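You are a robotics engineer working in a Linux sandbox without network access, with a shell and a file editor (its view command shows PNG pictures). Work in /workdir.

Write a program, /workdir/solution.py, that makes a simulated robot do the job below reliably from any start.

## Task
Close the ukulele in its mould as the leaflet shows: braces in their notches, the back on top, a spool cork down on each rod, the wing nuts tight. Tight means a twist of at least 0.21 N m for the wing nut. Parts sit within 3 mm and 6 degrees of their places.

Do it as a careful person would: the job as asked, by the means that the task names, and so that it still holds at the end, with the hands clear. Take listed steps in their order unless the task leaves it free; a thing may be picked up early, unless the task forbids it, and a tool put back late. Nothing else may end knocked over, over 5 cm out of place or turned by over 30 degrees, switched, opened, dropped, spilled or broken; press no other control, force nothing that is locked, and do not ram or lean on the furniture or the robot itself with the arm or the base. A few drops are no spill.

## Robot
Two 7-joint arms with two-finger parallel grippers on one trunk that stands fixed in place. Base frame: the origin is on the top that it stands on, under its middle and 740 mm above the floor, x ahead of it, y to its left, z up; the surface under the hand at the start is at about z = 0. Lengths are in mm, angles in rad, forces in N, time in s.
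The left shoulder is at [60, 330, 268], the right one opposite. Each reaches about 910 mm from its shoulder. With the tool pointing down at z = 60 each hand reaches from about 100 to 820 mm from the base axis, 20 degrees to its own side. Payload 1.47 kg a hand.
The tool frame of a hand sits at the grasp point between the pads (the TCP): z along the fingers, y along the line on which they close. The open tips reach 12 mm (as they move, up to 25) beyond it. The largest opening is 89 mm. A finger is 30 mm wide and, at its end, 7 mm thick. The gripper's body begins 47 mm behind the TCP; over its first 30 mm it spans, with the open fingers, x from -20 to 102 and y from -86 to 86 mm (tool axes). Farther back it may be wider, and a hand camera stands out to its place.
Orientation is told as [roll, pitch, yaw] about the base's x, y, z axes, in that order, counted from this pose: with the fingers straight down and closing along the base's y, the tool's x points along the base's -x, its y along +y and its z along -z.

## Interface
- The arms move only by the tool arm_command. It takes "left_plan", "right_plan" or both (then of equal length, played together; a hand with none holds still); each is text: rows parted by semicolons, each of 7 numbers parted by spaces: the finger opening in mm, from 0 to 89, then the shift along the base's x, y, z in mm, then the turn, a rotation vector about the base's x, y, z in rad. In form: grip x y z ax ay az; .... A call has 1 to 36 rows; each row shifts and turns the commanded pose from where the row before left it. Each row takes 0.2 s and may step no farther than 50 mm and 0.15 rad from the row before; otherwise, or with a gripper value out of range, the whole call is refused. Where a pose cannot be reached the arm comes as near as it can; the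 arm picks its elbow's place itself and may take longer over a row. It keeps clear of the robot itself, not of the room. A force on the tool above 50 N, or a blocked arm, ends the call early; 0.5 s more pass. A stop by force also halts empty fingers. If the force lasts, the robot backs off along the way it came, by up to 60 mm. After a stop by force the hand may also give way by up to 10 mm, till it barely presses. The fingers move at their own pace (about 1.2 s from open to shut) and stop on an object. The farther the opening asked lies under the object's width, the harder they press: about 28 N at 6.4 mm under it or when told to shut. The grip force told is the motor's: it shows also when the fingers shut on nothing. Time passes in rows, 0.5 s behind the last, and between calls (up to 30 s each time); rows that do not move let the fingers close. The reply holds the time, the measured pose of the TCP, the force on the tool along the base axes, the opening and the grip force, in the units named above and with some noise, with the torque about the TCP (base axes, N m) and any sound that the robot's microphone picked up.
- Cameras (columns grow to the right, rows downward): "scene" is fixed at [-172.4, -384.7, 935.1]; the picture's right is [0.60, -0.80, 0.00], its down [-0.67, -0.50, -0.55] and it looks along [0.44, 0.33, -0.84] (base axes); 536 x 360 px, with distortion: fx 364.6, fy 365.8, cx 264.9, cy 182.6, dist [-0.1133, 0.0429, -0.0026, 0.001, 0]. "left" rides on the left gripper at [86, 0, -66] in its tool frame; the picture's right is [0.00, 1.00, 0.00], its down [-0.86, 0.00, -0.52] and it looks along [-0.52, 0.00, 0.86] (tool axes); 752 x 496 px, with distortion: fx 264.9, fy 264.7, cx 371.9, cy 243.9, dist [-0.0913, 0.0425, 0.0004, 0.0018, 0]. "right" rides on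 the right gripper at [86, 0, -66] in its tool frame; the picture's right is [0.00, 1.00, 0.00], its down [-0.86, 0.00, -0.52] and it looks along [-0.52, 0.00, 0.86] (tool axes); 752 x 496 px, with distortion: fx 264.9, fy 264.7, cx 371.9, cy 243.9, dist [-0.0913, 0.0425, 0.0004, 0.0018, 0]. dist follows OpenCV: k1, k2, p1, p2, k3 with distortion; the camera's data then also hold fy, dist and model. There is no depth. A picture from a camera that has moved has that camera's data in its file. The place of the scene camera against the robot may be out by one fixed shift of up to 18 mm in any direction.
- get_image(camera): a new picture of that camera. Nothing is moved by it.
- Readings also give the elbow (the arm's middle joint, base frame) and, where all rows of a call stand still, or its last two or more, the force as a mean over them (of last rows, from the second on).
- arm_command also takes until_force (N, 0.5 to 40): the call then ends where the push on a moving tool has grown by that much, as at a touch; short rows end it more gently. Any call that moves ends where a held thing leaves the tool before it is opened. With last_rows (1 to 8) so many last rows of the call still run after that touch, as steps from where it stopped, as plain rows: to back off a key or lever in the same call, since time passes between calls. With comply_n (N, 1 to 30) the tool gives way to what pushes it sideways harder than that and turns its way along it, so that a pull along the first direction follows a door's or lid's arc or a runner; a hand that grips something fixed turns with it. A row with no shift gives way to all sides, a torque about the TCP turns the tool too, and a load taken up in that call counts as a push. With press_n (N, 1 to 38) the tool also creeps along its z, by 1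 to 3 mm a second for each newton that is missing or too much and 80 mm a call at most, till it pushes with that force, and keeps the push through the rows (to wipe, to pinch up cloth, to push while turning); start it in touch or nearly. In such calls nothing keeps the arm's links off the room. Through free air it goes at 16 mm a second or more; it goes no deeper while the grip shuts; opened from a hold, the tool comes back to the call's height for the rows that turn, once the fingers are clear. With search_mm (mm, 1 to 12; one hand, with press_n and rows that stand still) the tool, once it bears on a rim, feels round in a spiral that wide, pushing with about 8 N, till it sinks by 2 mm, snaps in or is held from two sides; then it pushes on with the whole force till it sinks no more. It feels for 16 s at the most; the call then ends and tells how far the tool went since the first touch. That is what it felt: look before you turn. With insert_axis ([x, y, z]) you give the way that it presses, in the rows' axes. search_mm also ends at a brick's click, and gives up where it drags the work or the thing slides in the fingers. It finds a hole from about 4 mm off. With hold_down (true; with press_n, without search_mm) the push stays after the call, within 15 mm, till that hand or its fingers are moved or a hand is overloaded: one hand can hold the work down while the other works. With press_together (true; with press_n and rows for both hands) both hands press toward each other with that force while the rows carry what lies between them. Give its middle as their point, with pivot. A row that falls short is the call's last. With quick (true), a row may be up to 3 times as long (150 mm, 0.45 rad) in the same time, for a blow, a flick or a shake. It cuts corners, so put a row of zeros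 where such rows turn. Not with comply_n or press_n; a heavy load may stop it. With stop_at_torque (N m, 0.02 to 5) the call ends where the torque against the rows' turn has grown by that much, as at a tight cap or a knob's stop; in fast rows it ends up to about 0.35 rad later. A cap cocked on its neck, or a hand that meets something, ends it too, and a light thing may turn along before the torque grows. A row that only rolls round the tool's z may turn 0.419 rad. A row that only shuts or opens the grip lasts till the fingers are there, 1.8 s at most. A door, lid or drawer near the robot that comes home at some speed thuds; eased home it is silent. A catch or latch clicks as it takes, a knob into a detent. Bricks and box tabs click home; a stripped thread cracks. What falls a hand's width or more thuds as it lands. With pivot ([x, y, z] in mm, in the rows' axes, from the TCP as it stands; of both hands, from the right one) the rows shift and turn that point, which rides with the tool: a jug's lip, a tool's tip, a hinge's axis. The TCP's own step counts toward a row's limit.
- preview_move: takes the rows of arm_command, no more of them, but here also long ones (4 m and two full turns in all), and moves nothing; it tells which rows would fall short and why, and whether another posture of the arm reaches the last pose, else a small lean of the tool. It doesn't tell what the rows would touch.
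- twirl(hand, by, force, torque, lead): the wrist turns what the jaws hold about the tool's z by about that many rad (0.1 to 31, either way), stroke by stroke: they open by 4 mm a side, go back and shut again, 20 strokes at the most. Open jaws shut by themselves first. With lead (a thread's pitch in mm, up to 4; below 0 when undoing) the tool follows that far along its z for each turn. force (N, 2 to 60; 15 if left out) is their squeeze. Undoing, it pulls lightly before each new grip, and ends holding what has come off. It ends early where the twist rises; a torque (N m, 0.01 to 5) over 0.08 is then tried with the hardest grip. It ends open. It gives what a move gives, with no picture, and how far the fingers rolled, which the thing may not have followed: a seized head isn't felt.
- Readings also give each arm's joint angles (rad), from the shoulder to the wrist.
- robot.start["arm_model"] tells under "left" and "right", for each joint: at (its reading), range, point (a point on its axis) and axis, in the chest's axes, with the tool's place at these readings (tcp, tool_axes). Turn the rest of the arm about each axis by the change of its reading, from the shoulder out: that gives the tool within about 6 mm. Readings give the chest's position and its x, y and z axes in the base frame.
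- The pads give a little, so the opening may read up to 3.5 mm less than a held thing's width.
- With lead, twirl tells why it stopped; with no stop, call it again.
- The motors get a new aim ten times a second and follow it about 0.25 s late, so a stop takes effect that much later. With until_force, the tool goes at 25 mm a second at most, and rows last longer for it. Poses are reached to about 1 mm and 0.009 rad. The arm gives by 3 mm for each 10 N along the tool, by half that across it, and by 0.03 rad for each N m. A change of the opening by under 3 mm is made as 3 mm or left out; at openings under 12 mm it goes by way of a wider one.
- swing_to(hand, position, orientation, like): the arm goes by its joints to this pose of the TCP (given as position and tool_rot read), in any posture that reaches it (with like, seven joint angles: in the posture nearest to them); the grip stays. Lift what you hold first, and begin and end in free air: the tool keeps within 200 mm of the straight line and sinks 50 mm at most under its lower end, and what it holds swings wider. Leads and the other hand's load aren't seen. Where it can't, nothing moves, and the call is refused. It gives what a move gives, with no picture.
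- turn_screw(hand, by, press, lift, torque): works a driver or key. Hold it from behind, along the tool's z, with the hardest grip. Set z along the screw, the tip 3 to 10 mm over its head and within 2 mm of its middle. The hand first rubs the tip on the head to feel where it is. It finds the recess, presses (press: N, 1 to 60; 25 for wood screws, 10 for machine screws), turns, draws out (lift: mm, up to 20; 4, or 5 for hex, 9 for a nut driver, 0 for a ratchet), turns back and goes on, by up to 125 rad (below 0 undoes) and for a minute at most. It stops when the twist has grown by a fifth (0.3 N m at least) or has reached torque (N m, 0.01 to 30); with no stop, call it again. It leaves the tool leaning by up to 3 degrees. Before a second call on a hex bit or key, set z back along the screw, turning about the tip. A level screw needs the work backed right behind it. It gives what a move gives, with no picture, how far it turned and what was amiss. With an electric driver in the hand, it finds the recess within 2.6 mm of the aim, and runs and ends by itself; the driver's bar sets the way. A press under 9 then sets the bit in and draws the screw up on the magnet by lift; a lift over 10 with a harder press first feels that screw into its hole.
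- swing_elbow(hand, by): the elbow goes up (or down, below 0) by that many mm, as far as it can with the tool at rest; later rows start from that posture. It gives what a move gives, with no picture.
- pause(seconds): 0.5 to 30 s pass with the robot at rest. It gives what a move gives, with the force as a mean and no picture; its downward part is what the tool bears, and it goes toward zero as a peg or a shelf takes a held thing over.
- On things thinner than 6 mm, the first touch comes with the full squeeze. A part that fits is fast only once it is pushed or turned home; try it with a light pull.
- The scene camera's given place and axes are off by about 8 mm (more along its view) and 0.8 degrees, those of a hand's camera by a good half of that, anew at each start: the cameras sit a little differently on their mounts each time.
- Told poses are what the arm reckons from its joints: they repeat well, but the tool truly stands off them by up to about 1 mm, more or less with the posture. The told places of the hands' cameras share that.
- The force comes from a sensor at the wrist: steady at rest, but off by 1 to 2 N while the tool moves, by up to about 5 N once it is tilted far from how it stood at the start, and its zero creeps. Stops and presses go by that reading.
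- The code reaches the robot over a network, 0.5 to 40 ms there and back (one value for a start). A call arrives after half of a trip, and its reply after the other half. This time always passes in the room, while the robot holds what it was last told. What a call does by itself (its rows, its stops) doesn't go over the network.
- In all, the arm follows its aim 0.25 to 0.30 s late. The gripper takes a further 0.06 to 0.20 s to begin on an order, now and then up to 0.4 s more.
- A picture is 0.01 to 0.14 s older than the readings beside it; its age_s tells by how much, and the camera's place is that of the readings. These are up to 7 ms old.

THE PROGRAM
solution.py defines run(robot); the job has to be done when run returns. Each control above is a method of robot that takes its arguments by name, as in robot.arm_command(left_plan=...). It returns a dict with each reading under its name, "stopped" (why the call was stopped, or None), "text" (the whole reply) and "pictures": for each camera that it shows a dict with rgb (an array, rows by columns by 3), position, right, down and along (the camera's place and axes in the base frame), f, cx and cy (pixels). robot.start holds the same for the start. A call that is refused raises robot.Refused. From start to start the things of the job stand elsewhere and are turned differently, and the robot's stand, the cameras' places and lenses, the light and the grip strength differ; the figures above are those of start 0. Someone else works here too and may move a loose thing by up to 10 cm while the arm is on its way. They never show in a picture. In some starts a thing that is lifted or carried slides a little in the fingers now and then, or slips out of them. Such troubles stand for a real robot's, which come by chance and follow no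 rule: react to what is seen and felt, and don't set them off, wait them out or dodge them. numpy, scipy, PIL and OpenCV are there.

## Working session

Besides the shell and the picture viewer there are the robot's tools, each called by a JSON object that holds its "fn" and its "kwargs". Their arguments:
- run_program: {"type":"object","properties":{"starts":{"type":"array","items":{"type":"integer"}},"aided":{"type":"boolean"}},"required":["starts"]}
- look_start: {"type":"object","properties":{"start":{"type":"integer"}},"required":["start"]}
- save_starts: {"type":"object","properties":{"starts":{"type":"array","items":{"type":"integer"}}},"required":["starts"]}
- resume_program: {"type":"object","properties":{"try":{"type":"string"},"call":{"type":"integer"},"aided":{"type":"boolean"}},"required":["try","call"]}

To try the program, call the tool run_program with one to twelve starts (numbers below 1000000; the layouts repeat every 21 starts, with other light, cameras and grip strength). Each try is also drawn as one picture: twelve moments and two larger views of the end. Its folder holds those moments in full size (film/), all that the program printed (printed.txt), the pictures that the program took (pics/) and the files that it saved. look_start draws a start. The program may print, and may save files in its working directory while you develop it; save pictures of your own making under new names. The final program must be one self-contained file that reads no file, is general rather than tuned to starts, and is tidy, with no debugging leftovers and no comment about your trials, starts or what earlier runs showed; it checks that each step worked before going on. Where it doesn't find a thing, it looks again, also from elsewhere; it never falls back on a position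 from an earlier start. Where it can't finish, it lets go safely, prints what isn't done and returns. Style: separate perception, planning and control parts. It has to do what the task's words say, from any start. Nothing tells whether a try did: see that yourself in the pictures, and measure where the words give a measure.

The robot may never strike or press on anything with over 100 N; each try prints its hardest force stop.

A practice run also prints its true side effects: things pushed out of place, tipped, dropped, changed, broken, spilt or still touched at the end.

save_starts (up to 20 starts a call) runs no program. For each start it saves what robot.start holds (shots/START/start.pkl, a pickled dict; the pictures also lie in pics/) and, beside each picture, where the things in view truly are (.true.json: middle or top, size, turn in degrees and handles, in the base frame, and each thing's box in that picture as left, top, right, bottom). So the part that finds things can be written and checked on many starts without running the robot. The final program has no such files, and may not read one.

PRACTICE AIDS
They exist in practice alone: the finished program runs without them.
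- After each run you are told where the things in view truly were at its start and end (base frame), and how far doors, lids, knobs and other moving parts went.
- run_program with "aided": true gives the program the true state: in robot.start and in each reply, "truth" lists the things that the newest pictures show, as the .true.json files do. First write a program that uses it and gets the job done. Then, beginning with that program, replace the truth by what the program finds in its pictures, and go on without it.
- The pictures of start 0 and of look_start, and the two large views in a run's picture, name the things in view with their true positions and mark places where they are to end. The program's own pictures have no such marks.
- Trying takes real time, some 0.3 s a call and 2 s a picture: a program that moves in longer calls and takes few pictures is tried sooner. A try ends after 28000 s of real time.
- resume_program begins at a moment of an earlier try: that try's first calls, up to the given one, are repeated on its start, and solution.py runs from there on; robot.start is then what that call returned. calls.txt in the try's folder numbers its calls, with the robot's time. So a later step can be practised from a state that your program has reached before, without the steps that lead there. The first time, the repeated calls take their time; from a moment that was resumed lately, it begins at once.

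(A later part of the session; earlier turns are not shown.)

```bash
cd /workdir && cat src/10_head.py src/20_robot.py src/30_things.py src/35_grid.py
```

```text
"""Close the ukulele in its mould: braces, back, clamp spools, wing nuts.

Lengths are in mm and angles in rad. A pose is a 4 x 4 matrix in the robot's base frame.
The file has five parts: geometry, models, perception, planning and control.
"""
import copy
import functools
import itertools
import math
from dataclasses import dataclass, field, replace

import cv2
import numpy as np
from scipy.interpolate import CubicSpline
from scipy.ndimage import gaussian_filter1d
from scipy.sparse.csgraph import dijkstra
from scipy.spatial.transform import Rotation

# ======================================================================================
# Geometry
# ======================================================================================

X, Y, Z = np.eye(3)
POINTING_DOWN = np.diag([-1.0, 1.0, -1.0, 1.0])


def dot(a, b):
    return (a * b).sum(-1)


def norm(v):
    return np.linalg.norm(v, axis=-1)


def unit(v):
    return v / np.maximum(norm(v), 1e-9)[..., None]


def wrap(angle, period=2 * math.pi):
    return (angle + period / 2) % period - period / 2


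def spin(axis, angle):
    """Rotation matrices about one unit axis, for an array of angles."""
    x, y, z = axis
    k = np.array([[0, -z, y], [z, 0, -x], [-y, x, 0.0]])
    angle = np.asarray(angle, float)[..., None, None]
    return np.eye(3) + np.sin(angle) * k + (1 - np.cos(angle)) * (k @ k)


def rotate(R, v):
    return (R @ np.asarray(v, float)[..., None])[..., 0]


def transposed(R):
    return np.swapaxes(R, -1, -2)


def angle_about(axis, a, b):
    """The turn about the axis that brings a toward b."""
    return np.arctan2(dot(np.cross(a, b), axis), dot(a, b) - dot(a, axis) * dot(b, axis))


def triad(a, b):
    """Axes with the first one along a and the second one toward b."""
    a, c = unit(a), unit(np.cross(a, b))
    return np.stack([a, np.cross(c, a), c], -1)


def pose(position=(0, 0, 0), R=np.eye(3)):
    T = np.eye(4)
    T[:3, :3], T[:3, 3] = R, position
    return T


def shift(x=0.0, y=0.0, z=0.0):
    return pose((x, y, z))


def turn(axis, angle):
    return pose(R=spin(axis, angle))


def twist(values):
    """The pose for a shift and a rotation vector."""
    return pose(values[:3], cv2.Rodrigues(np.array(values[3:], float))[0])


def inverse(T):
    return pose(-T[:3, :3].T @ T[:3, 3], T[:3, :3].T)


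def carry(T, points):
    return np.asarray(points, float) @ T[:3, :3].T + T[:3, 3]


def place(T):
    return T[:3, 3]


def heading(T):
    return math.atan2(T[1, 0], T[0, 0])


def difference(A, B):
    """The shift and the rotation vector, in base axes, that lead from pose A to pose B."""
    return place(B) - place(A), Rotation.from_matrix(B[:3, :3] @ A[:3, :3].T).as_rotvec()


def is_like(A, B, distance, angle):
    offset, rotation = difference(A, B)
    return norm(offset) < distance and norm(rotation) < angle


def tool_pose(position, yaw=0.0, pitch=0.0, roll=0.0):
    """The tool pointing down, then rolled, pitched (camera upward) and turned."""
    return pose(position) @ turn(Z, yaw) @ turn(Y, pitch) @ turn(X, roll) @ POINTING_DOWN


def circle(radius, z=0.0, count=24):
    a = np.arange(count) * 2 * math.pi / count
    return np.stack([radius * np.cos(a), radius * np.sin(a), np.full(count, float(z))], -1)


def corners(xs, ys, zs):
    return np.array(list(itertools.product(xs, ys, zs)), float)


# ======================================================================================
# Models: the robot
# ======================================================================================

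# Balls that cover the right arm with all joints at zero: link, place from the shoulder, radius.
ARM_BALLS = np.array([
    (0, 0, 0, -250, 62), (0, 0, 0, -205, 56), (0, 0, 0, -160, 52), (0, 0, 0, -110, 52),
    (1, 0, 0, -55, 52), (1, 0, 0, 0, 55), (1, 0, 45, 0, 52),
    (2, 0, 85, 0, 50), (2, 0, 85, 55, 45), (2, 0, 60, 105, 45), (2, 0, 10, 145, 48),
    (3, 0, 0, 200, 48), (3, 20, 0, 250, 48), (3, 52, 0, 293, 50), (3, 52, -40, 293, 48),
    (4, 52, -75, 293, 45), (4, 15, -75, 340, 42), (4, -20, -45, 385, 42), (4, -25, 0, 425, 45),
    (5, -25, 0, 480, 42), (5, -25, -20, 530, 42), (5, -25, -55, 580, 36), (5, -25, -60, 635, 40),
    (6, -25, 0, 635, 42), (6, -65, 0, 635, 42), (6, -101, 0, 635, 44), (6, -101, 0, 690, 40)], float)
FIXED_BALLS = 6
CAMERA_POST = np.array([(0, 0, z, 48) for z in range(20, 120, 30)]
                       + [(0, 0, z, 36) for z in range(140, 900, 35)], float)
CAMERA_BOOM = np.array([(x, 0, z, 110) for x in (-130, -270) for z in range(400, 900, 140)], float)  # room kept for it
CAMERA_IN_TOOL = shift(86.4, 0, -66.2) @ turn(Y, -0.543) @ turn(Z, math.pi / 2)
FULLY_OPEN = 88.0
BLADE = 6.0  # the balls up to this radius are those of the fingers' blades


def finger_reach(opening):
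    """How far the finger tips stand beyond the TCP: they swing on parallel links."""
    return 12 + math.sqrt(55 ** 2 - (35.465 - (88.9 - opening) / 2) ** 2) - 42.04


def finger_box(opening, side):
    """The corners of one finger's blade in the tool frame."""
    tip, inner = finger_reach(opening), opening / 2
    return np.vstack([corners((-15, 15), (inner, inner + 7), (tip,)),
                      corners((-15, 15), (inner, inner + 12), (tip - 42,))]) * (1, side, 1)


@functools.lru_cache(200)
def tool_balls(opening):
    """Balls (x, y, z, radius) that cover the gripper and its camera, in the tool frame."""
    tip, inner = finger_reach(opening), opening / 2
    half = [(x, inner + y, tip, 0) for x in (-15, -5, 5, 15) for y in (0, 7)]
    half += [(x, inner + r, tip - back, r) for x in (-11, 0, 11) for back, r in ((11, 4.5), (23, 5.5), (35, 6))]
    half += [(0, inner + 10, tip - 50, 17), (0, inner + 24, tip - 60, 12), (0, inner + 37, tip - 70, 12)]
    half += [(x, y, -57, 14) for x in (-15, 15) for y in (13, 38)]
    half += [(0, 24, -80, 33), (0, 18, -110, 38), (0, 8, -140, 41), (-44, 6, -92, 17), (-44, 6, -112, 17),
             (87, 8, -73, 20), (96, 8, -82, 20)]
    half = np.array(half, float)
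    return np.vstack([half, half * (1, -1, 1, 1), [(0, 0, -175, 39), (58, 0, -108, 16)]])


OPEN_TOOL = tool_balls(FULLY_OPEN)


def carry_balls(T, balls):
    return np.c_[carry(T, balls[:, :3]), balls[:, 3]]


class Arm:
    """Forward and inverse kinematics of one arm, and the balls that cover it."""

    def __init__(self, model, chest, mirrored):
        self.limits = np.array(model['range'])
        self.limits[5, 0] = 0.05  # the wrist is never flipped
        self.axes = unit(rotate(chest[:3, :3], model['axis']))
        self.points = carry(chest, model['point'])
        links = self.links(-np.array(model['at']))
        self.tool = links[7] @ chest @ pose(model['tcp'], np.array(model['tool_axes']).T)
        self.axes = rotate(links[1:, :3, :3], self.axes)
        self.points = rotate(links[1:, :3, :3], self.points) + links[1:, :3, 3]
        self.roll_sign = np.sign(self.axes[6] @ self.tool[:3, 2])
        self.ball_links = ARM_BALLS[:, 0].astype(int)
        self.ball_places = ARM_BALLS[:, 1:4] * (1, -1 if mirrored else 1, 1) + self.points[0]

    def links(self, q):
        """How the foot and the seven links are displaced at the joint angles q."""
        q = np.asarray(q, float)
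        T = np.tile(np.eye(4), q.shape[:-1] + (8, 1, 1))
        for j in range(7):
            R = spin(self.axes[j], q[..., j])
            T[..., j + 1, :3, :3], T[..., j + 1, :3, 3] = R, self.points[j] - rotate(R, self.points[j])
            T[..., j + 1, :, :] = T[..., j, :, :] @ T[..., j + 1, :, :]
        return T

    def forward(self, q):
        return self.links(q)[..., 7, :, :] @ self.tool

    def balls(self, q):
        """The middles of the arm's balls and the tool's pose at the joint angles q."""
        links = self.links(q)
        T = links[..., self.ball_links, :, :]
        return rotate(T[..., :3, :3], self.ball_places) + T[..., :3, 3], links[..., 7, :, :] @ self.tool

    def all_balls(self, q, on_tool):
        middles, T = self.balls(q)
        return np.vstack([np.c_[middles, ARM_BALLS[:, 4]], carry_balls(T, on_tool)])

    def postures(self, T, step=0.04, margin=0.13):
        """All joint angles that reach the pose T, in closed form for each angle of the last joint."""
        ax, pt = self.axes, self.points
        q7 = np.arange(self.limits[6, 0] + margin, self.limits[6, 1] - margin, step)
        last = T @ inverse(self.tool)
        R7 = last[:3, :3]
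        R6 = R7 @ spin(ax[6], -q7)
        reach = carry(last, pt[6]) + R6 @ (pt[4] - pt[6]) - pt[0]
        upper, fore = pt[0] - pt[3], pt[4] - pt[3]
        bend = (upper @ upper + fore @ fore - dot(reach, reach)) / (2 * norm(upper) * norm(fore))
        found = []
        with np.errstate(invalid='ignore', divide='ignore'):
            q4 = (angle_about(ax[3], fore, upper) - np.arccos(bend) + 1.0) % (2 * math.pi) - 1.0
            R4 = spin(ax[3], q4)
            reach0, forearm0, wrist, a = R4 @ fore - upper, R4 @ ax[4], R6 @ ax[5], unit(reach)
            along, slant = dot(unit(reach0), forearm0), dot(a, wrist)
            b = unit(wrist - slant[:, None] * a)
            across = -along * slant / np.sqrt(1 - slant ** 2)
            rest = np.sqrt(1 - along ** 2 - across ** 2)
            for side in (1, -1):
                forearm = along[:, None] * a + across[:, None] * b + side * rest[:, None] * np.cross(a, b)
                R3 = triad(reach, forearm) @ transposed(triad(reach0, forearm0))
                q5 = angle_about(ax[4], ax[5], rotate(transposed(R3 @ R4), wrist))
                q6 = angle_about(ax[5], ax[6], rotate(transposed(R3 @ R4 @ spin(ax[4], q5)), R7 @ ax[6]))
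                for lean in (1, -1):
                    q2 = lean * np.arccos(np.clip(dot(R3 @ ax[2], ax[2]), -1, 1))
                    q1 = angle_about(ax[0], spin(ax[1], q2) @ ax[2], R3 @ ax[2])
                    q3 = angle_about(ax[2], ax[1], rotate(transposed(spin(ax[0], q1) @ spin(ax[1], q2)), R3 @ ax[1]))
                    found.append(np.stack([q1, q2, q3, q4, q5, q6, q7], -1))
            q = np.concatenate(found)
            return q[((q > self.limits[:, 0] + margin) & (q < self.limits[:, 1] - margin)).all(1)]


# ======================================================================================
# Models: the mould and the parts
# ======================================================================================

# Weights on the logarithms of red, green and blue.
WARM = np.array([1.0, 0.0, -1.0])
YELLOW = np.array([-0.7, 2.8, -2.1])
OLIVE = np.array([-1.6, 4.0, -2.4])
RED = np.array([2.0, -2.0, 0.0])
BRIGHT = np.array([0.0, 1.0, 0.0])


@dataclass
class Shape:
    """What a thing shows: convex solids, and closed flat lines (clockwise from above), each with
    the tint in which its inside stands out. Covers are solids that only hide the others."""
    solids: list
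    tint: np.ndarray
    lines: list = field(default_factory=list)
    covers: list = field(default_factory=list)


def fingers(opening):
    """The ends of the fingers in the tool frame, with the rest of them as covers."""
    end = np.vstack([corners((-15.7, 15.7), (0.7, 6.9), (-1.9, -18)), corners((-13.8, 13.8), (0.15,), (-1, -22))])
    rest = corners((-20, 20), (-4, 14), (-19, -40))
    end, rest = ([(solid + (0, opening / 2, finger_reach(opening))) * (1, side, 1) for side in (1, -1)]
                 for solid in (end, rest))
    return Shape(end, -BRIGHT, covers=rest)


def body_line(outward, z):
    """The ukulele's outline, so far outside its lining; y points to the neck."""
    degrees = [0, 12, 22, 30, 38, 46, 54, 62, 70, 78, 88, 100, 112, 122, 132, 142, 154, 166, 180]
    radii = [116.8, 117.1, 115.6, 109.3, 95.7, 75.6, 59.7, 52.4, 49.2, 48.4, 50.1, 56.7, 72.0, 88.7, 102.7,
             112.7, 117.1, 117.1, 116.8]
    a = np.arange(-180, 180, 3.0)
    radius = CubicSpline(degrees, radii, bc_type='clamped')(abs(a))
    line = np.stack([radius * np.sin(np.radians(a)), radius * np.cos(np.radians(a)), np.full(len(a), z)], -1)
    return line + outward * np.cross(Z, unit(np.roll(line, -1, 0) - np.roll(line, 1, 0)))


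def cylinder(radius, low, high):
    return np.vstack([circle(radius, low), circle(radius, high)])


def wing(side):
    profile = [(6.5, 1.8), (10.7, 3.3), (16.3, 10), (16.3, 15), (12.8, 16.8), (8.8, 15), (5.5, 8.5)]
    return np.array([(side * x, y, z) for x, z in profile for y in (-1.3, 1.3)])


BOARD_TOP, BODY_FLOOR, RIM, ROD_TIP = 14.0, 16.0, 69.5, 97.0
BOARD = corners((-112, 112), (-155, 155), (0, BOARD_TOP))
RODS = np.array([(72.3, 78.3), (-72.3, 78.3), (90.7, -55.3), (-90.7, -55.3), (0, -131.2)])
MOULD_FITTINGS = ([(circle(8) + (*rod, 0), RIM) for rod in RODS] + [(circle(4) + (*rod, 0), ROD_TIP) for rod in RODS]
                  + [(np.array([(-18, a, 0), (-18, b, 0), (18, b, 0), (18, a, 0)]), RIM) for a, b in ((100, 116), (-116, -106))])
MOULD = Shape([BOARD], WARM,
              [(body_line(0, RIM), BRIGHT), (circle(22, 16)[::-1] + (0, 41, 0), -BRIGHT)],
              [np.vstack([body_line(3, BOARD_TOP), body_line(3, RIM)])])
LEAFLET_GROUND, LEAFLET_SLOPE = corners((112, 300), (-265, 265), (0,)), 1.9


@dataclass(eq=False)
class Kind:
    """A kind of part. Its colour is given against the mat's, as ranges of warmth, green and light.
    Its rests are the poses in which it can lie on a flat top, the upright one first, each with
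    how much better it has to fit a picture than the others to be believed."""
    name: str
    shape: Shape
    colour: tuple
    rests: list
    doubts: tuple = (0,)
    count: int = 1

    @property
    def points(self):
        return np.vstack(self.shape.solids + self.shape.covers + [line for line, _ in self.shape.lines])

    @property
    def length(self):
        return np.ptp(self.points[:, 0])


def brace(name, length):
    face = np.array([(-1, -1), (-1, 1), (1, 1), (1, -1)]) * (length / 2, 1)
    faces = [carry(turn(X, k * math.pi / 2), np.c_[face * (1, wide), np.full(4, high)])
             for k, (wide, high) in enumerate([(3.5, 6.5), (6.5, 3.5)] * 2)]
    shape = Shape([corners((-length / 2, length / 2), (-3.5, 3.5), (-6.5, 6.5))], OLIVE, [(f, BRIGHT) for f in faces])
    return Kind(name, shape, ((0.4, 0.9), (0.0, 0.13), (0.36, 2)),
                [shift(z=6.5), shift(z=3.5) @ turn(X, math.pi / 2)], (0, 0.03))


def nut_on_its_side(tilt, roll=0.0):
    T = turn(X, math.radians(tilt)) @ turn(Z, math.radians(roll)) @ shift(z=-8.5)
    return shift(z=-carry(T, cylinder(6.5, 0, 8.3))[:, 2].min()) @ T


HANDLE = corners((-11, 11), (-33.5, 16.5), (2.5, 27))
BRACES = [brace('long brace', 149), brace('middle brace', 113), brace('short brace', 87)]
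BACK = Kind('back', Shape([], WARM, [(body_line(4, 2.5), RED)], [HANDLE]),
            ((0.6, 1.5), (-0.3, -0.06), (-1, 0.5)), [shift()])
SPOOL = Kind('spool', Shape([cylinder(19, -9, 9)], WARM, [(circle(3.6, 9)[::-1], -BRIGHT), (circle(3.6, -9), -BRIGHT)]),
             ((0.78, 1.4), (-0.05, 0.11), (-0.7, 0.7)),
             [shift(z=9), shift(z=18.5) @ turn(X, math.pi / 2)], (0, 0.1), 5)
NUT = Kind('wing nut', Shape([cylinder(6.5, 0, 8.3), wing(1), wing(-1)], (WARM + YELLOW) / 2),
           ((0.55, 2), (0.11, 0.6), (-1, 2)),
           [shift()] + [nut_on_its_side(*angles) for angles in ((90, 0), (121, 0), (90, 19), (90, -19))],
           (0.03, 0, 0.02, 0.02, 0.02), 5)
UPRIGHT, LYING, TIPPED = range(3)  # a tipped nut rests on both wing tips; in its last two rests it has rolled onto one
BRACE_REST = Kind('brace rest', Shape([corners((-207.5, 207.5), (-13, 13), (0, 4))], WARM, [],
                                      [corners((-190, 190), (-10.5, 10.5), (4, 8))]),
                  ((0.7, 1.4), (-0.06, 0.1), (-0.3, 0.7)), [shift()])


@dataclass(eq=False)
class Part:
    """A part that was seen: where, in which of its rests, how surely (0 to 1), and whether from close by."""
    kind: Kind
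    pose: np.ndarray
    rest: int = 0
    belief: float = 0.0
    examined: bool = False

    @property
    def points(self):
        return carry(self.pose, self.kind.points)

    @property
    def spot(self):
        """The frame on the top under it, with x along the part's own x."""
        return self.pose @ inverse(self.kind.rests[self.rest])


@dataclass(eq=False)
class Seat:
    """Where a part belongs, in the mould's frame; the turns that it may have there; and how far
    above that place it begins to enter."""
    kind: Kind
    pose: np.ndarray
    yaws: np.ndarray
    entry: float
    part: Part = None
    done: bool = False


def seats_by_step():
    any_yaw = np.radians(range(0, 360, 30))
    return [[Seat(kind, shift(0, y, 63.5), np.radians((0, 180)), 13) for kind, y in zip(BRACES, (-59.7, 74.6, 21.6))],
            [Seat(BACK, shift(z=70.3), np.zeros(1), 27)],
            [Seat(SPOOL, shift(*rod, 82), any_yaw, 24) for rod in RODS],
            [Seat(NUT, shift(*rod, ROD_TIP), any_yaw, 0) for rod in RODS]]


class Grid:
    """A regular grid over a rectangle of the bench."""

    def __init__(self, low, high, step):
        self.low, self.step = np.array(low, float), step
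        xs, ys = (np.arange(a, b + step / 2, step) for a, b in zip(low, high))
        self.xy = np.stack(np.meshgrid(xs, ys, indexing='ij'), -1)
        self.shape = self.xy.shape[:2]

    def at(self, z):
        return np.dstack([self.xy, np.broadcast_to(z, self.shape)])

    def cell(self, points):
        index = np.rint((np.asarray(points)[..., :2] - self.low) / self.step).astype(int)
        return index[..., 0].clip(0, self.shape[0] - 1), index[..., 1].clip(0, self.shape[1] - 1)
```

```bash
cd /workdir && cat src/52_check.py src/55_bench.py src/60_space.py src/62_views.py src/64_grasps.py
```

```text
# ======================================================================================
# Perception: closer looks
# ======================================================================================

def shows_enough(picture, part):
    return picture.shows(picture.project(part.points)).mean() > 0.3


def seen_again(part, pictures, floor):
    """A lying part as close pictures show it, or None if it has gone. A nut may well lie otherwise than thought."""
    seen = refine(refine(replace(part), pictures[:1], floor), pictures, floor)
    if part.kind is NUT:
        here = place(part.spot)
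        for other in find_parts(NUT, pictures, around(here, 45, 1), floor, here[2]):
            refine(other, pictures, floor, (3, 2, 2))
            if norm(place(other.spot) - here) < 25 and other.belief > seen.belief + 0.02:
                seen = other
    return seen if seen.belief > 0.35 and agreement(part.kind.shape, pictures[-1], seen.pose) > 0.3 else None


def in_fingers(held, picture):
    """The held part as a picture shows it; it may have slid and swivelled between the pads."""
    pads = shift(z=finger_reach(picture.opening) - 5)
    from_tool = inverse(picture.camera.mount)

    def slid(start, v):
        return pads @ twist((v[0], v[1], v[2], 0, v[3], 0)) @ inverse(pads) @ start

    def found_from(x):
        start = shift(x) @ held.pose
        T = slid(start, fit(held.kind.shape, [picture], lambda v, p: from_tool @ slid(start, v),
                            (2, 0.2, 0.5, 0.012), (10, 7, 5, 3, 3)))
        return replace(held, pose=T, belief=agreement(held.kind.shape, picture, picture.pose @ from_tool @ T))

    return max(map(found_from, (0, -3, 3, -7, 7)), key=lambda part: part.belief - norm(place(part.pose) - place(held.pose)) / 100)


def in_seat(part, picture):
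    """How well a picture bears out that a part sits about where it was put."""
    values = fit(part.kind.shape, [picture], lambda v, p: inverse(p.pose) @ part.pose @ twist(v),
                 (0.7, 0.7, 0.5, 0.003, 0.003, 0.01), (4, 3, 2))
    return agreement(part.kind.shape, picture, part.pose @ twist(values))


# ======================================================================================
# Perception: the bench
# ======================================================================================

LEVELS = np.array([5, 9, 15, 20, 28, 38, 50, 62, 73, 84, 92, 98, 106, 114, 123, 132, 143, 155, 167, 180, 205, 235, 275,
                   2000], np.float32)
TALLEST, WALL = LEVELS[-2:]


class Bench:
    """A map of how high things may stand. Each line of sight that ends on the mat proves its way free."""

    def __init__(self, shoulders, robot_balls):
        self.grid = Grid((-250, -900), (900, 1100), 2.5)
        self.carved = np.full(self.grid.shape, TALLEST)
        self.mat_views = np.zeros(self.grid.shape, np.uint8)
        self.robot_room = np.concatenate([circle(ball[3] + 30, count=8) + ball[:3] for ball in robot_balls]
                                         + [corners((0, 520), (-450, 450), (0,))])
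        for middle, radius, height in ([(s, 230, 155) for s in shoulders] + [(s, 85, 0) for s in shoulders]
                                       + [(CAMERA_POST[0], 65, 0)]):
            self.lower(circle(radius) + middle[:3], height)

    def cells(self, points):
        return (np.asarray(points)[:, 1::-1] - self.grid.low[::-1]) / self.grid.step

    def mask(self, polygon, margin=0.0):
        mask = np.zeros(self.grid.shape, np.uint8)
        cv2.fillPoly(mask, [np.rint(self.cells(polygon) * 16).astype(np.int32)], 1, shift=4)
        size = 2 * round(margin / self.grid.step) + 1
        return cv2.dilate(mask, cv2.getStructuringElement(cv2.MORPH_ELLIPSE, (size, size))) > 0

    def lower(self, polygon, height):
        mask = self.mask(polygon)
        self.carved[mask] = np.minimum(self.carved[mask], height)

    def carve(self, picture):
        ground = picture.sample(picture.mat, picture.project(self.grid.at(0)), cv2.BORDER_CONSTANT)
        self.mat_views = cv2.add(self.mat_views, self.clear_sight(place(picture.pose), ground))

    def clear_sight(self, eye, ground):
        """Lowers the map to the lines of sight from an eye to the cells where it sees the ground."""
        ground = cv2.erode(ground * (norm(self.grid.xy - eye[:2]) < 1.8 * eye[2]), np.ones((2, 2), np.uint8))
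        foot = self.cells(eye[None])[0]
        for z in np.r_[0, LEVELS[LEVELS < min(eye[2] - 40, TALLEST)]]:
            scale = 1 - z / eye[2]
            free = cv2.warpAffine(ground * 255, np.c_[scale * np.eye(2), (1 - scale) * foot], ground.shape[::-1])
            self.carved[(free > 200) & (self.carved > z)] = z
        return ground

    def mat_outline(self):
        seen = cv2.morphologyEx((self.mat_views > 0).astype(np.uint8), cv2.MORPH_OPEN, np.ones((3, 3), np.uint8))
        _, labels, stats, _ = cv2.connectedComponentsWithStats(seen)
        areas = stats[1:, cv2.CC_STAT_AREA]
        large = np.r_[False, areas > 0.1 * areas.max(initial=0)][labels]
        return convex_outline(np.vstack([self.grid.at(0)[large], circle(10)]))

    def take_out(self, part, pictures):
        """Clears a part's own lump from the map; from now on its model stands for it."""
        for polygon, _ in footprints(part):
            mask = self.mask(polygon, 5)
            self.carved[mask] = 0
            for picture in pictures if part.kind is BACK else ():
                flat = mask & (picture.likeness(BACK.colour, self.grid.at(0))[0] > 0.5)
                self.clear_sight(place(picture.pose), flat.astype(np.uint8))

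    def lean_leaflet_back(self, heights, mould):
        """The leaflet behind the mould leans away from its foot, farther than sight lines to the mat can prove."""
        behind = self.mask(convex_outline(carry(mould, LEAFLET_GROUND)))
        rise = LEAFLET_SLOPE * self.grid.xy[..., 0]
        foot = np.where(behind, cv2.dilate(heights, np.ones((1, 7), np.uint8)) - rise, np.inf)
        heights[behind] = np.minimum(heights, np.minimum.accumulate(foot, 0) + rise)[behind]

    def heights(self, mould, parts):
        """The map with the walls, the mould and the given parts in it.

        The bench stands against walls ahead and on the right; it is open behind and adjoins another on the left."""
        mat = self.mat_outline()
        heights = self.carved.copy()
        if mould is not None:
            heights[self.mask(convex_outline(carry(mould, BOARD)), 5)] = 0
        heights = cv2.morphologyEx(heights, cv2.MORPH_OPEN, np.ones((3, 3), np.uint8))
        if mould is not None:
            self.lean_leaflet_back(heights, mould)
        heights[self.grid.xy[..., 0] < mat[:, 0].min() + 10] = 0
        room = convex_outline(np.vstack([mat, mat - 500 * X, mat + 420 * Y, self.robot_room]))
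        heights[~self.mask(room)] = WALL
        stamps = [stamp for part in parts for stamp in footprints(part)]
        if mould is not None:
            heights[self.mask(convex_outline(carry(mould, BOARD * (0.99, 0.993, 1))))] = BOARD_TOP
            heights[self.mask(carry(mould, body_line(3, 0)))] = RIM
            heights[self.mask(carry(mould, body_line(-11, 0)))] = BODY_FLOOR
            stamps += [(carry(mould, solid), top) for solid, top in MOULD_FITTINGS]
        for polygon, top in stamps:
            mask = self.mask(polygon)
            heights[mask] = np.maximum(heights[mask], top)
        return heights


def convex_outline(points):
    return points[cv2.convexHull(points[:, :2].astype(np.float32), returnPoints=False)[:, 0]]


def footprints(part):
    """Outlines from above, each with its height, that cover a part."""
    shape = part.kind.shape
    outlines = [convex_outline(carry(part.pose, solid)) for solid in shape.solids + shape.covers]
    outlines += [carry(part.pose, line) for line, _ in shape.lines if not shape.solids]
    tops = [carry(part.pose, points)[:, 2].max() for points in shape.solids + shape.covers + [l for l, _ in shape.lines]]
    return list(zip(outlines, tops))


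# ======================================================================================
# Planning: free space and arm motions
# ======================================================================================

class Space:
    """Distances to the things on the bench, from a map of their heights."""

    def __init__(self, grid, heights):
        self.grid = grid
        self.sideways = np.stack([
            np.maximum(cv2.distanceTransform((heights <= below).astype(np.uint8), cv2.DIST_L2, 5).clip(0, 500) - 0.5, 0)
            for below in np.r_[0, LEVELS[:-1]]], -1) * grid.step

    def clearance(self, points):
        above = np.maximum(points[..., 2:] - LEVELS, 0)
        return np.sqrt((self.sideways[self.grid.cell(points)] ** 2 + above ** 2).min(-1))


def ball_gaps(a, a_radii, b, b_radii):
    """The narrowest gap between two sets of balls."""
    squares = dot(a, a)[..., :, None] + dot(b, b)[..., None, :] - 2 * a @ transposed(b)
    return (np.sqrt(np.maximum(squares, 0)) - a_radii[:, None] - b_radii).min((-1, -2))


class Mover:
    """Plans collision-free motions for one arm while the other one stands still."""

    SWING_MARGIN = 22.0
    JOINT_WEIGHTS = np.array([1.0, 1.0, 1.0, 0.8, 0.6, 0.6, 0.3])

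    def __init__(self, arm, joints, space, other_balls):
        self.arm, self.joints, self.space = arm, joints, space
        self.others = np.vstack([CAMERA_POST, CAMERA_BOOM, other_balls + (0, 0, 0, 8)])

    def tool_gap(self, T, balls):
        """The gap between balls that ride on the tool and the things on the bench."""
        points = balls[:, :3] @ transposed(T[..., :3, :3]) + T[..., None, :3, 3]
        above_bench = np.where(balls[:, 3] > BLADE, points[..., 2], np.inf)
        return (np.minimum(self.space.clearance(points), above_bench) - balls[:, 3]).min(-1)

    def arm_gap(self, q, balls):
        """The gap between the arm's links and the bench, and between the robot's parts."""
        middles, T = self.arm.balls(q)
        radii, link = ARM_BALLS[:, 4], self.arm.ball_links
        tool = balls[:, :3] @ transposed(T[..., :3, :3]) + T[..., None, :3, 3]
        moving, low, high = link > 1, link <= 2, link >= 5
        everything = np.concatenate([middles[..., moving, :], tool], -2)
        front = np.concatenate([middles[..., high, :], tool], -2)
        return np.min([
            (np.minimum(self.space.clearance(middles[..., moving, :]), middles[..., moving, 2]) - radii[moving]).min(-1),
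            ball_gaps(everything, np.r_[radii[moving], balls[:, 3]], self.others[:, :3], self.others[:, 3]),
            ball_gaps(front, np.r_[radii[high], balls[:, 3]], middles[..., low, :], radii[low]),
            ball_gaps(tool, balls[:, 3], middles[..., link == 3, :], radii[link == 3]),
            ball_gaps(tool, balls[:, 3], middles[..., link == 5, :], radii[link == 5]) + 15], 0)

    def gap(self, q, balls):
        return np.minimum(self.arm_gap(q, balls), self.tool_gap(self.arm.forward(q), balls))

    def travel(self, q0, q1):
        return norm((q1 - q0) * self.JOINT_WEIGHTS)

    def awkwardness(self, q):
        """Low for postures with the elbow up, the wrist untwisted and the joints off their limits."""
        elbow = self.arm.balls(q)[0][..., 13, 2]
        room = np.minimum(q - self.arm.limits[:, 0], self.arm.limits[:, 1] - q)
        return (0.6 * abs(q[..., 2]) + 0.5 * abs(q[..., 4]) + (565 - elbow) / 250
                + 3 * np.maximum(0.4 - room, 0).sum(-1))

    def postures(self, poses, balls, roll=0.0, margin=10.0):
        """The postures at the first pose from which the arm can follow all poses, best first.

        At the last pose the wrist must also be free to roll on by the given angle."""
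        q = cost = None
        for T in reversed(poses):
            options = self.arm.postures(T)
            if q is None and roll:
                options = options[abs(options[:, 6] + self.arm.roll_sign * roll) < self.arm.limits[6, 1] - 0.25]
            own = self.awkwardness(options) / len(poses)
            if q is not None and len(options):
                jumps = abs(options[:, None] - q).max(-1)
                own = own + np.where(jumps < 0.6, cost + 0.5 * jumps, np.inf).min(1)
            best = np.argsort(own)[:60]
            best = best[np.isfinite(own[best])]
            if not len(best):
                return np.zeros((0, 7)), np.zeros(0)
            gap = self.arm_gap(options[best], balls)
            keep = gap > margin
            q, cost = options[best][keep], (own[best] + np.interp(gap, (10, 18, 32), (1, 0.4, 0)))[keep]
            if not len(q):
                break
        order = np.argsort(cost)
        return q[order], cost[order]

    def swing_is_free(self, q0, q1, balls, margin):
        share = np.linspace(0, 1, 3 + int(self.travel(q0, q1) / 0.04))[:, None]
        q = q0 + share * (q1 - q0)
        path = self.arm.forward(q)[:, :3, 3]
        off_line = norm(path - path[0] - share * (path[-1] - path[0])).max()
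        sink = min(path[0, 2], path[-1, 2]) - path[:, 2].min()
        if off_line > 170 or sink > 35:
            return False
        return bool((self.gap(q[1:-1:4], balls) > margin).all() and (self.gap(q[1:-1], balls) > margin).all())

    def route(self, q0, q1, balls, rng, direct=True):
        """Postures that lead from q0 to q1 by swings of the joints, or None (a lazy road map)."""
        margin = min(self.SWING_MARGIN, self.gap(np.array([q0, q1]), balls).min() - 2)
        if direct and self.swing_is_free(q0, q1, balls, margin):
            return [q1]
        for spread in (0.15, 0.35, 0.7, 1.0):
            share = np.clip(rng.random((250, 1)) + spread * rng.normal(size=(250, 7)) / 2, 0, 1)
            q = q0 + share * (q1 - q0) + spread * rng.normal(size=(250, 7)) * (0.7, 1, 0.7, 1, 0.7, 1, 0.3)
            q = np.clip(q, self.arm.limits[:, 0] + 0.2, self.arm.limits[:, 1] - 0.2)
            x, _, z = self.arm.forward(q)[:, :3, 3].T
            q = np.vstack([q0, q1, q[(self.gap(q, balls) > self.SWING_MARGIN + 10) & (x > -150) & (z < 650)]])
            lengths = self.travel(q, q[:, None]) ** 1.5 + 1.0
            lengths[0, 1] = lengths[1, 0] = np.inf
            proven = set()
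            for _ in range(250):
                before = dijkstra(lengths, indices=1, return_predecessors=True)[1]
                if before[0] < 0:
                    break
                path = [0]
                while path[-1] != 1:
                    path.append(before[path[-1]])
                for a, b in zip(path, path[1:]):
                    if (a, b) not in proven and not self.swing_is_free(q[a], q[b], balls, margin):
                        lengths[a, b] = lengths[b, a] = np.inf
                        break
                    proven.add((a, b))
                else:
                    return list(q[path[1:]])
        return None


# ======================================================================================
# Planning: where to look from, and where to wait
# ======================================================================================

def viewing(eye, target, yaw):
    """The tool pose that has the camera at the eye, with the clear part of its picture on the target."""
    sight = unit(np.asarray(target, float) - eye)
    T = pose(R=spin(unit(np.cross(sight, Z)), math.acos(-sight[2]))) @ tool_pose((0, 0, 0), yaw, 0.26)
    return shift(*(eye - carry(T, place(CAMERA_IN_TOOL)))) @ T


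def views_of(target, eye, yaw):
    """Tool poses that show a target, each with a cost for how far it strays from the wanted eye and yaw."""
    steps = [(0, 0, 0), (0, 0, 90)] + [step for radius in (70, 150, 260) for step in circle(radius, count=6)]
    return [(norm(np.array(step)) / 120 + abs(turned) / 1.5, viewing(np.add(eye, step), target, yaw + turned))
            for step in steps for turned in np.radians((0, 40, -40, 90, -90, 180))]


def survey_plan(mould, again):
    """Targets, eyes and yaws that cover the bench around the mould; they differ each time.

    The first time some views look in from outside, over the things that stand around; later at the mould's sides."""
    height, aside, yaw = (430, 0, 0.0) if not again else (350, 100 * (again % 2), 0.9 * again)
    views = []
    for row, y in enumerate(range(aside - 420, aside + 421, 210)):
        columns = [(-220, yaw + math.pi / 2 * (-1) ** row), (60, yaw)] + [(230, yaw)] * (y < -100)
        views += [((x, y, 0), (x - 40 * (x > 100), y, height), turned) for x, turned in columns[::(-1) ** row]]
    if again:
        views += [((x / 2, y / 2, 0), (x, y, 300), yaw) for x, y in ((130, 150), (-160, 150), (-160, -170), (130, -170))]
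    else:
        views.insert(0, ((0, -600, 0), (0, -660, 400), 0))
        views.insert(7, ((290, -130, 0), (330, -130, 410), math.pi))
        views += [((40, 560, 0), (40, 620, 400), 0), ((290, 170, 0), (330, 170, 410), math.pi)]
    return [(place(mould) + target, place(mould) + eye, turned) for target, eye, turned in views]


def waiting_postures(mover):
    """Postures with the hand drawn in, all round the arm's foot."""
    found = []
    for radius, azimuth in itertools.product((260, 380), np.radians(range(-150, 180, 30))):
        where = shift(*mover.arm.points[0]) @ turn(Z, azimuth) @ shift(radius, 0, 130)
        found += list(mover.postures([tool_pose(place(where), azimuth + math.pi)], OPEN_TOOL)[0][:1])
    return np.array(found).reshape(-1, 7)


# ======================================================================================
# Planning: grasps
# ======================================================================================

STAND_UP = 1.08  # the pitch at which a part that was taken lying is put down, so that it falls upright
NUT_ROLL = 4.4  # how far the wrist has to be able to turn over a nut


@dataclass(eq=False)
class Grasp:
    """The tool's pose in a part's frame, the part's width there, and the opening to come with.

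    Its use tells what it is good for besides carrying: to 'seat' the part, to 'stand' it up, or to 'pass' it
    to the other hand; one that is to 'drag' the part only lies on it. The tool sinks so much farther, till it touches."""
    tool: np.ndarray
    width: float
    opening: float
    cost: float
    use: str = 'carry'
    sink: float = 0.0


def pinch(x, y, low, yaw, pitch, width):
    """The tool pose whose finger tips, shut on that width, meet over (x, y) and end at the height low."""
    lean, toward_corner = tool_pose((0, 0, 0), yaw, pitch), np.clip(pitch * 30, -11, 11)
    tip = carry(lean, (-toward_corner, 0, finger_reach(width)))
    return shift(*((x, y, low + (15 - abs(toward_corner)) * abs(math.sin(pitch))) - tip)) @ lean


BY_THE_HUB = Grasp(pinch(0, 0, 2.5, 0, 0, 13), 13, 42, 0)  # opened so far, the fingers pass round a nut's wings


@functools.cache
def grasps_of(kind, rest):
    """The ways to take a part that lies in one of its rests."""
    found, quarter = [], math.pi / 2
    upright, leaning, steep = (0,), (0.15, 0.3, -0.15, -0.3), (0.55, -0.5, 0.8)
    any_pitch = upright + leaning + steep

    def add(use, x, y, low, yaws, pitches, width, rooms, cost=0.0):
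        for yaw, pitch, (rank, room) in itertools.product(yaws, pitches, enumerate(rooms)):
            tool = inverse(kind.rests[rest]) @ pinch(x, y, low, yaw, pitch, width)
            found.append(Grasp(tool, width, round(width + room), cost + 2.5 * abs(pitch) + 0.3 * rank, use))

    if kind in BRACES:
        end = kind.length / 2
        for x, (low, cost) in itertools.product((0, 12, -12, end - 30, 30 - end, end - 12, 12 - end),
                                                ((1.5, 0), (4, 1)) if rest else ((3, 0), (6.5, 0.6))):
            if rest:
                add('pass' if abs(x) > 14 else 'carry', x, 0, low, (0, math.pi), any_pitch, 13, (17, 9), cost + 0.5)
            else:
                add('seat' if abs(x) < 15 else 'carry', x, 0, low, (0, math.pi), upright + leaning, 7, (17, 9), cost + abs(x) / 30)
                add('carry', x, 0, low, (0, math.pi), steep, 7, (17, 9), cost + abs(x) / 30)
    elif kind is BACK:
        add('seat', 0, -8.5, 8, (quarter, -quarter), any_pitch, 22, (22,))
    elif kind is SPOOL:
        add('seat', 0, 0, 4, (0,), upright + leaning + steep[:2], 37, (18, 10))
        add('carry', 0, 0, 4, (0,), steep[2:], 37, (18, 10))
    elif rest == UPRIGHT:
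        add('seat', 0, 0, 10.3, (0, math.pi), upright, 2.6, (19,))
        add('carry', 0, 0, 10, (0, math.pi), leaning + steep, 2.6, (19,))
        add('carry', 0, 0, 7, (quarter, -quarter), any_pitch, 32.6, (14,), 0.5)
    else:
        if rest > TIPPED:  # the tool rolls half as far as the nut, with one finger on the mat
            roll = turn(Y, -math.asin(kind.rests[rest][2, 0]) / 2)
            tool = inverse(kind.rests[rest]) @ shift(0, -12, 5.4) @ roll @ pinch(0, 0, 0, quarter, 0, 32.6)
            found.append(Grasp(tool, 32.6, 47, 0, 'stand', sink=3.5))
        else:
            add('stand' if rest == LYING else 'carry', 0, -12, 1.3, (quarter,), upright, 32.6, (14, 9))
        add('carry', 0, 0, 1.3, (0, math.pi), any_pitch, 16.8, (14, 9), 0.3)
        for yaw in np.radians(range(0, 360, 10)):
            points = carry(turn(Z, -yaw) @ kind.rests[rest], kind.points)
            a, b = points[points[:, 1].argmin()], points[points[:, 1].argmax()]
            width, skew = b[1] - a[1], abs(b[0] - a[0])
            for slack in (0, 1, -1) if skew < 0.65 * width else ():
                x, y, _ = carry(turn(Z, yaw), (a + b) / 2 + slack * (12.5 - skew / 2) * X)
                add('carry', x, y, 1.3, (yaw,), any_pitch if not slack else upright + leaning, width, (14, 9),
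                    0.2 + 2 * skew / width + 0.3 * abs(slack))
    return found


@functools.cache
def drags_of(kind, rest):
    """The shifts in its spot's frame by which a part can be dragged, and the ways to lay the shut fingers on it.

    A brace is dragged out of a narrow place. A tipped nut that is drawn by its hub rolls back onto its side."""
    points = carry(kind.rests[rest], kind.points)
    top = points[points[:, 2].argmax()]
    if kind in BRACES:
        ways = [sign * length * (X + slant * Y) for sign in (1, -1) for length in (60, 130, 200) for slant in (0, 0.06, -0.06)]
        ways += [30 * Y, -30 * Y] * rest
        touches = [shift(x, 0, top[2]) for x in (0, kind.length / 2 - 20, 20 - kind.length / 2)]
    elif rest == TIPPED:
        ways, touches = [11 * Y], [shift(0, top[1] - 3, top[2]) @ turn(Z, math.pi / 2)]
    else:
        return [], []
    grasps = []
    for touch, yaw, roll in itertools.product(touches, (0, math.pi), (0, 0.35, -0.35, 0.7, -0.7)):
        edge = shift(0, math.copysign(6.5, roll) if roll else 3.5)
        tool = inverse(kind.rests[rest]) @ touch @ turn(Z, yaw) @ turn(X, roll) @ edge @ pinch(0, 0, 0, 0, 0, 0)
        grasps.append(Grasp(tool, 0, 0, abs(roll) + 4 * (kind in BRACES), 'drag', sink=4))
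    return ways, grasps


@functools.cache
def receiving_grasps(kind, given):
    """The ways in which the other hand can take a brace by its sides, that is held by its edges."""
    given_x = place(given.tool)[0]
    x = given_x - math.copysign(46, given_x) if abs(given_x) < 46 else 0
    return [Grasp(turn(X, flip) @ shift(z=-6.5) @ pinch(x, 0, 3, yaw, 0, 7), 7, 30, 0)
            for flip in (0, math.pi) for yaw in (0, math.pi)]


def part_balls(part):
    """Balls that cover a part."""
    points = part.kind.points
    if part.kind in BRACES:
        points = np.linspace(-X, X, 15) * part.kind.length / 2
    elif len(points) > 30:
        points = points[::len(points) // 24]
    return np.c_[carry(part.pose, points), np.full(len(points), BLADE if part.kind in BRACES else 2)]


def laden_balls(kind, grasp, opening):
    return np.vstack([tool_balls(opening), part_balls(Part(kind, inverse(grasp.tool)))])
```

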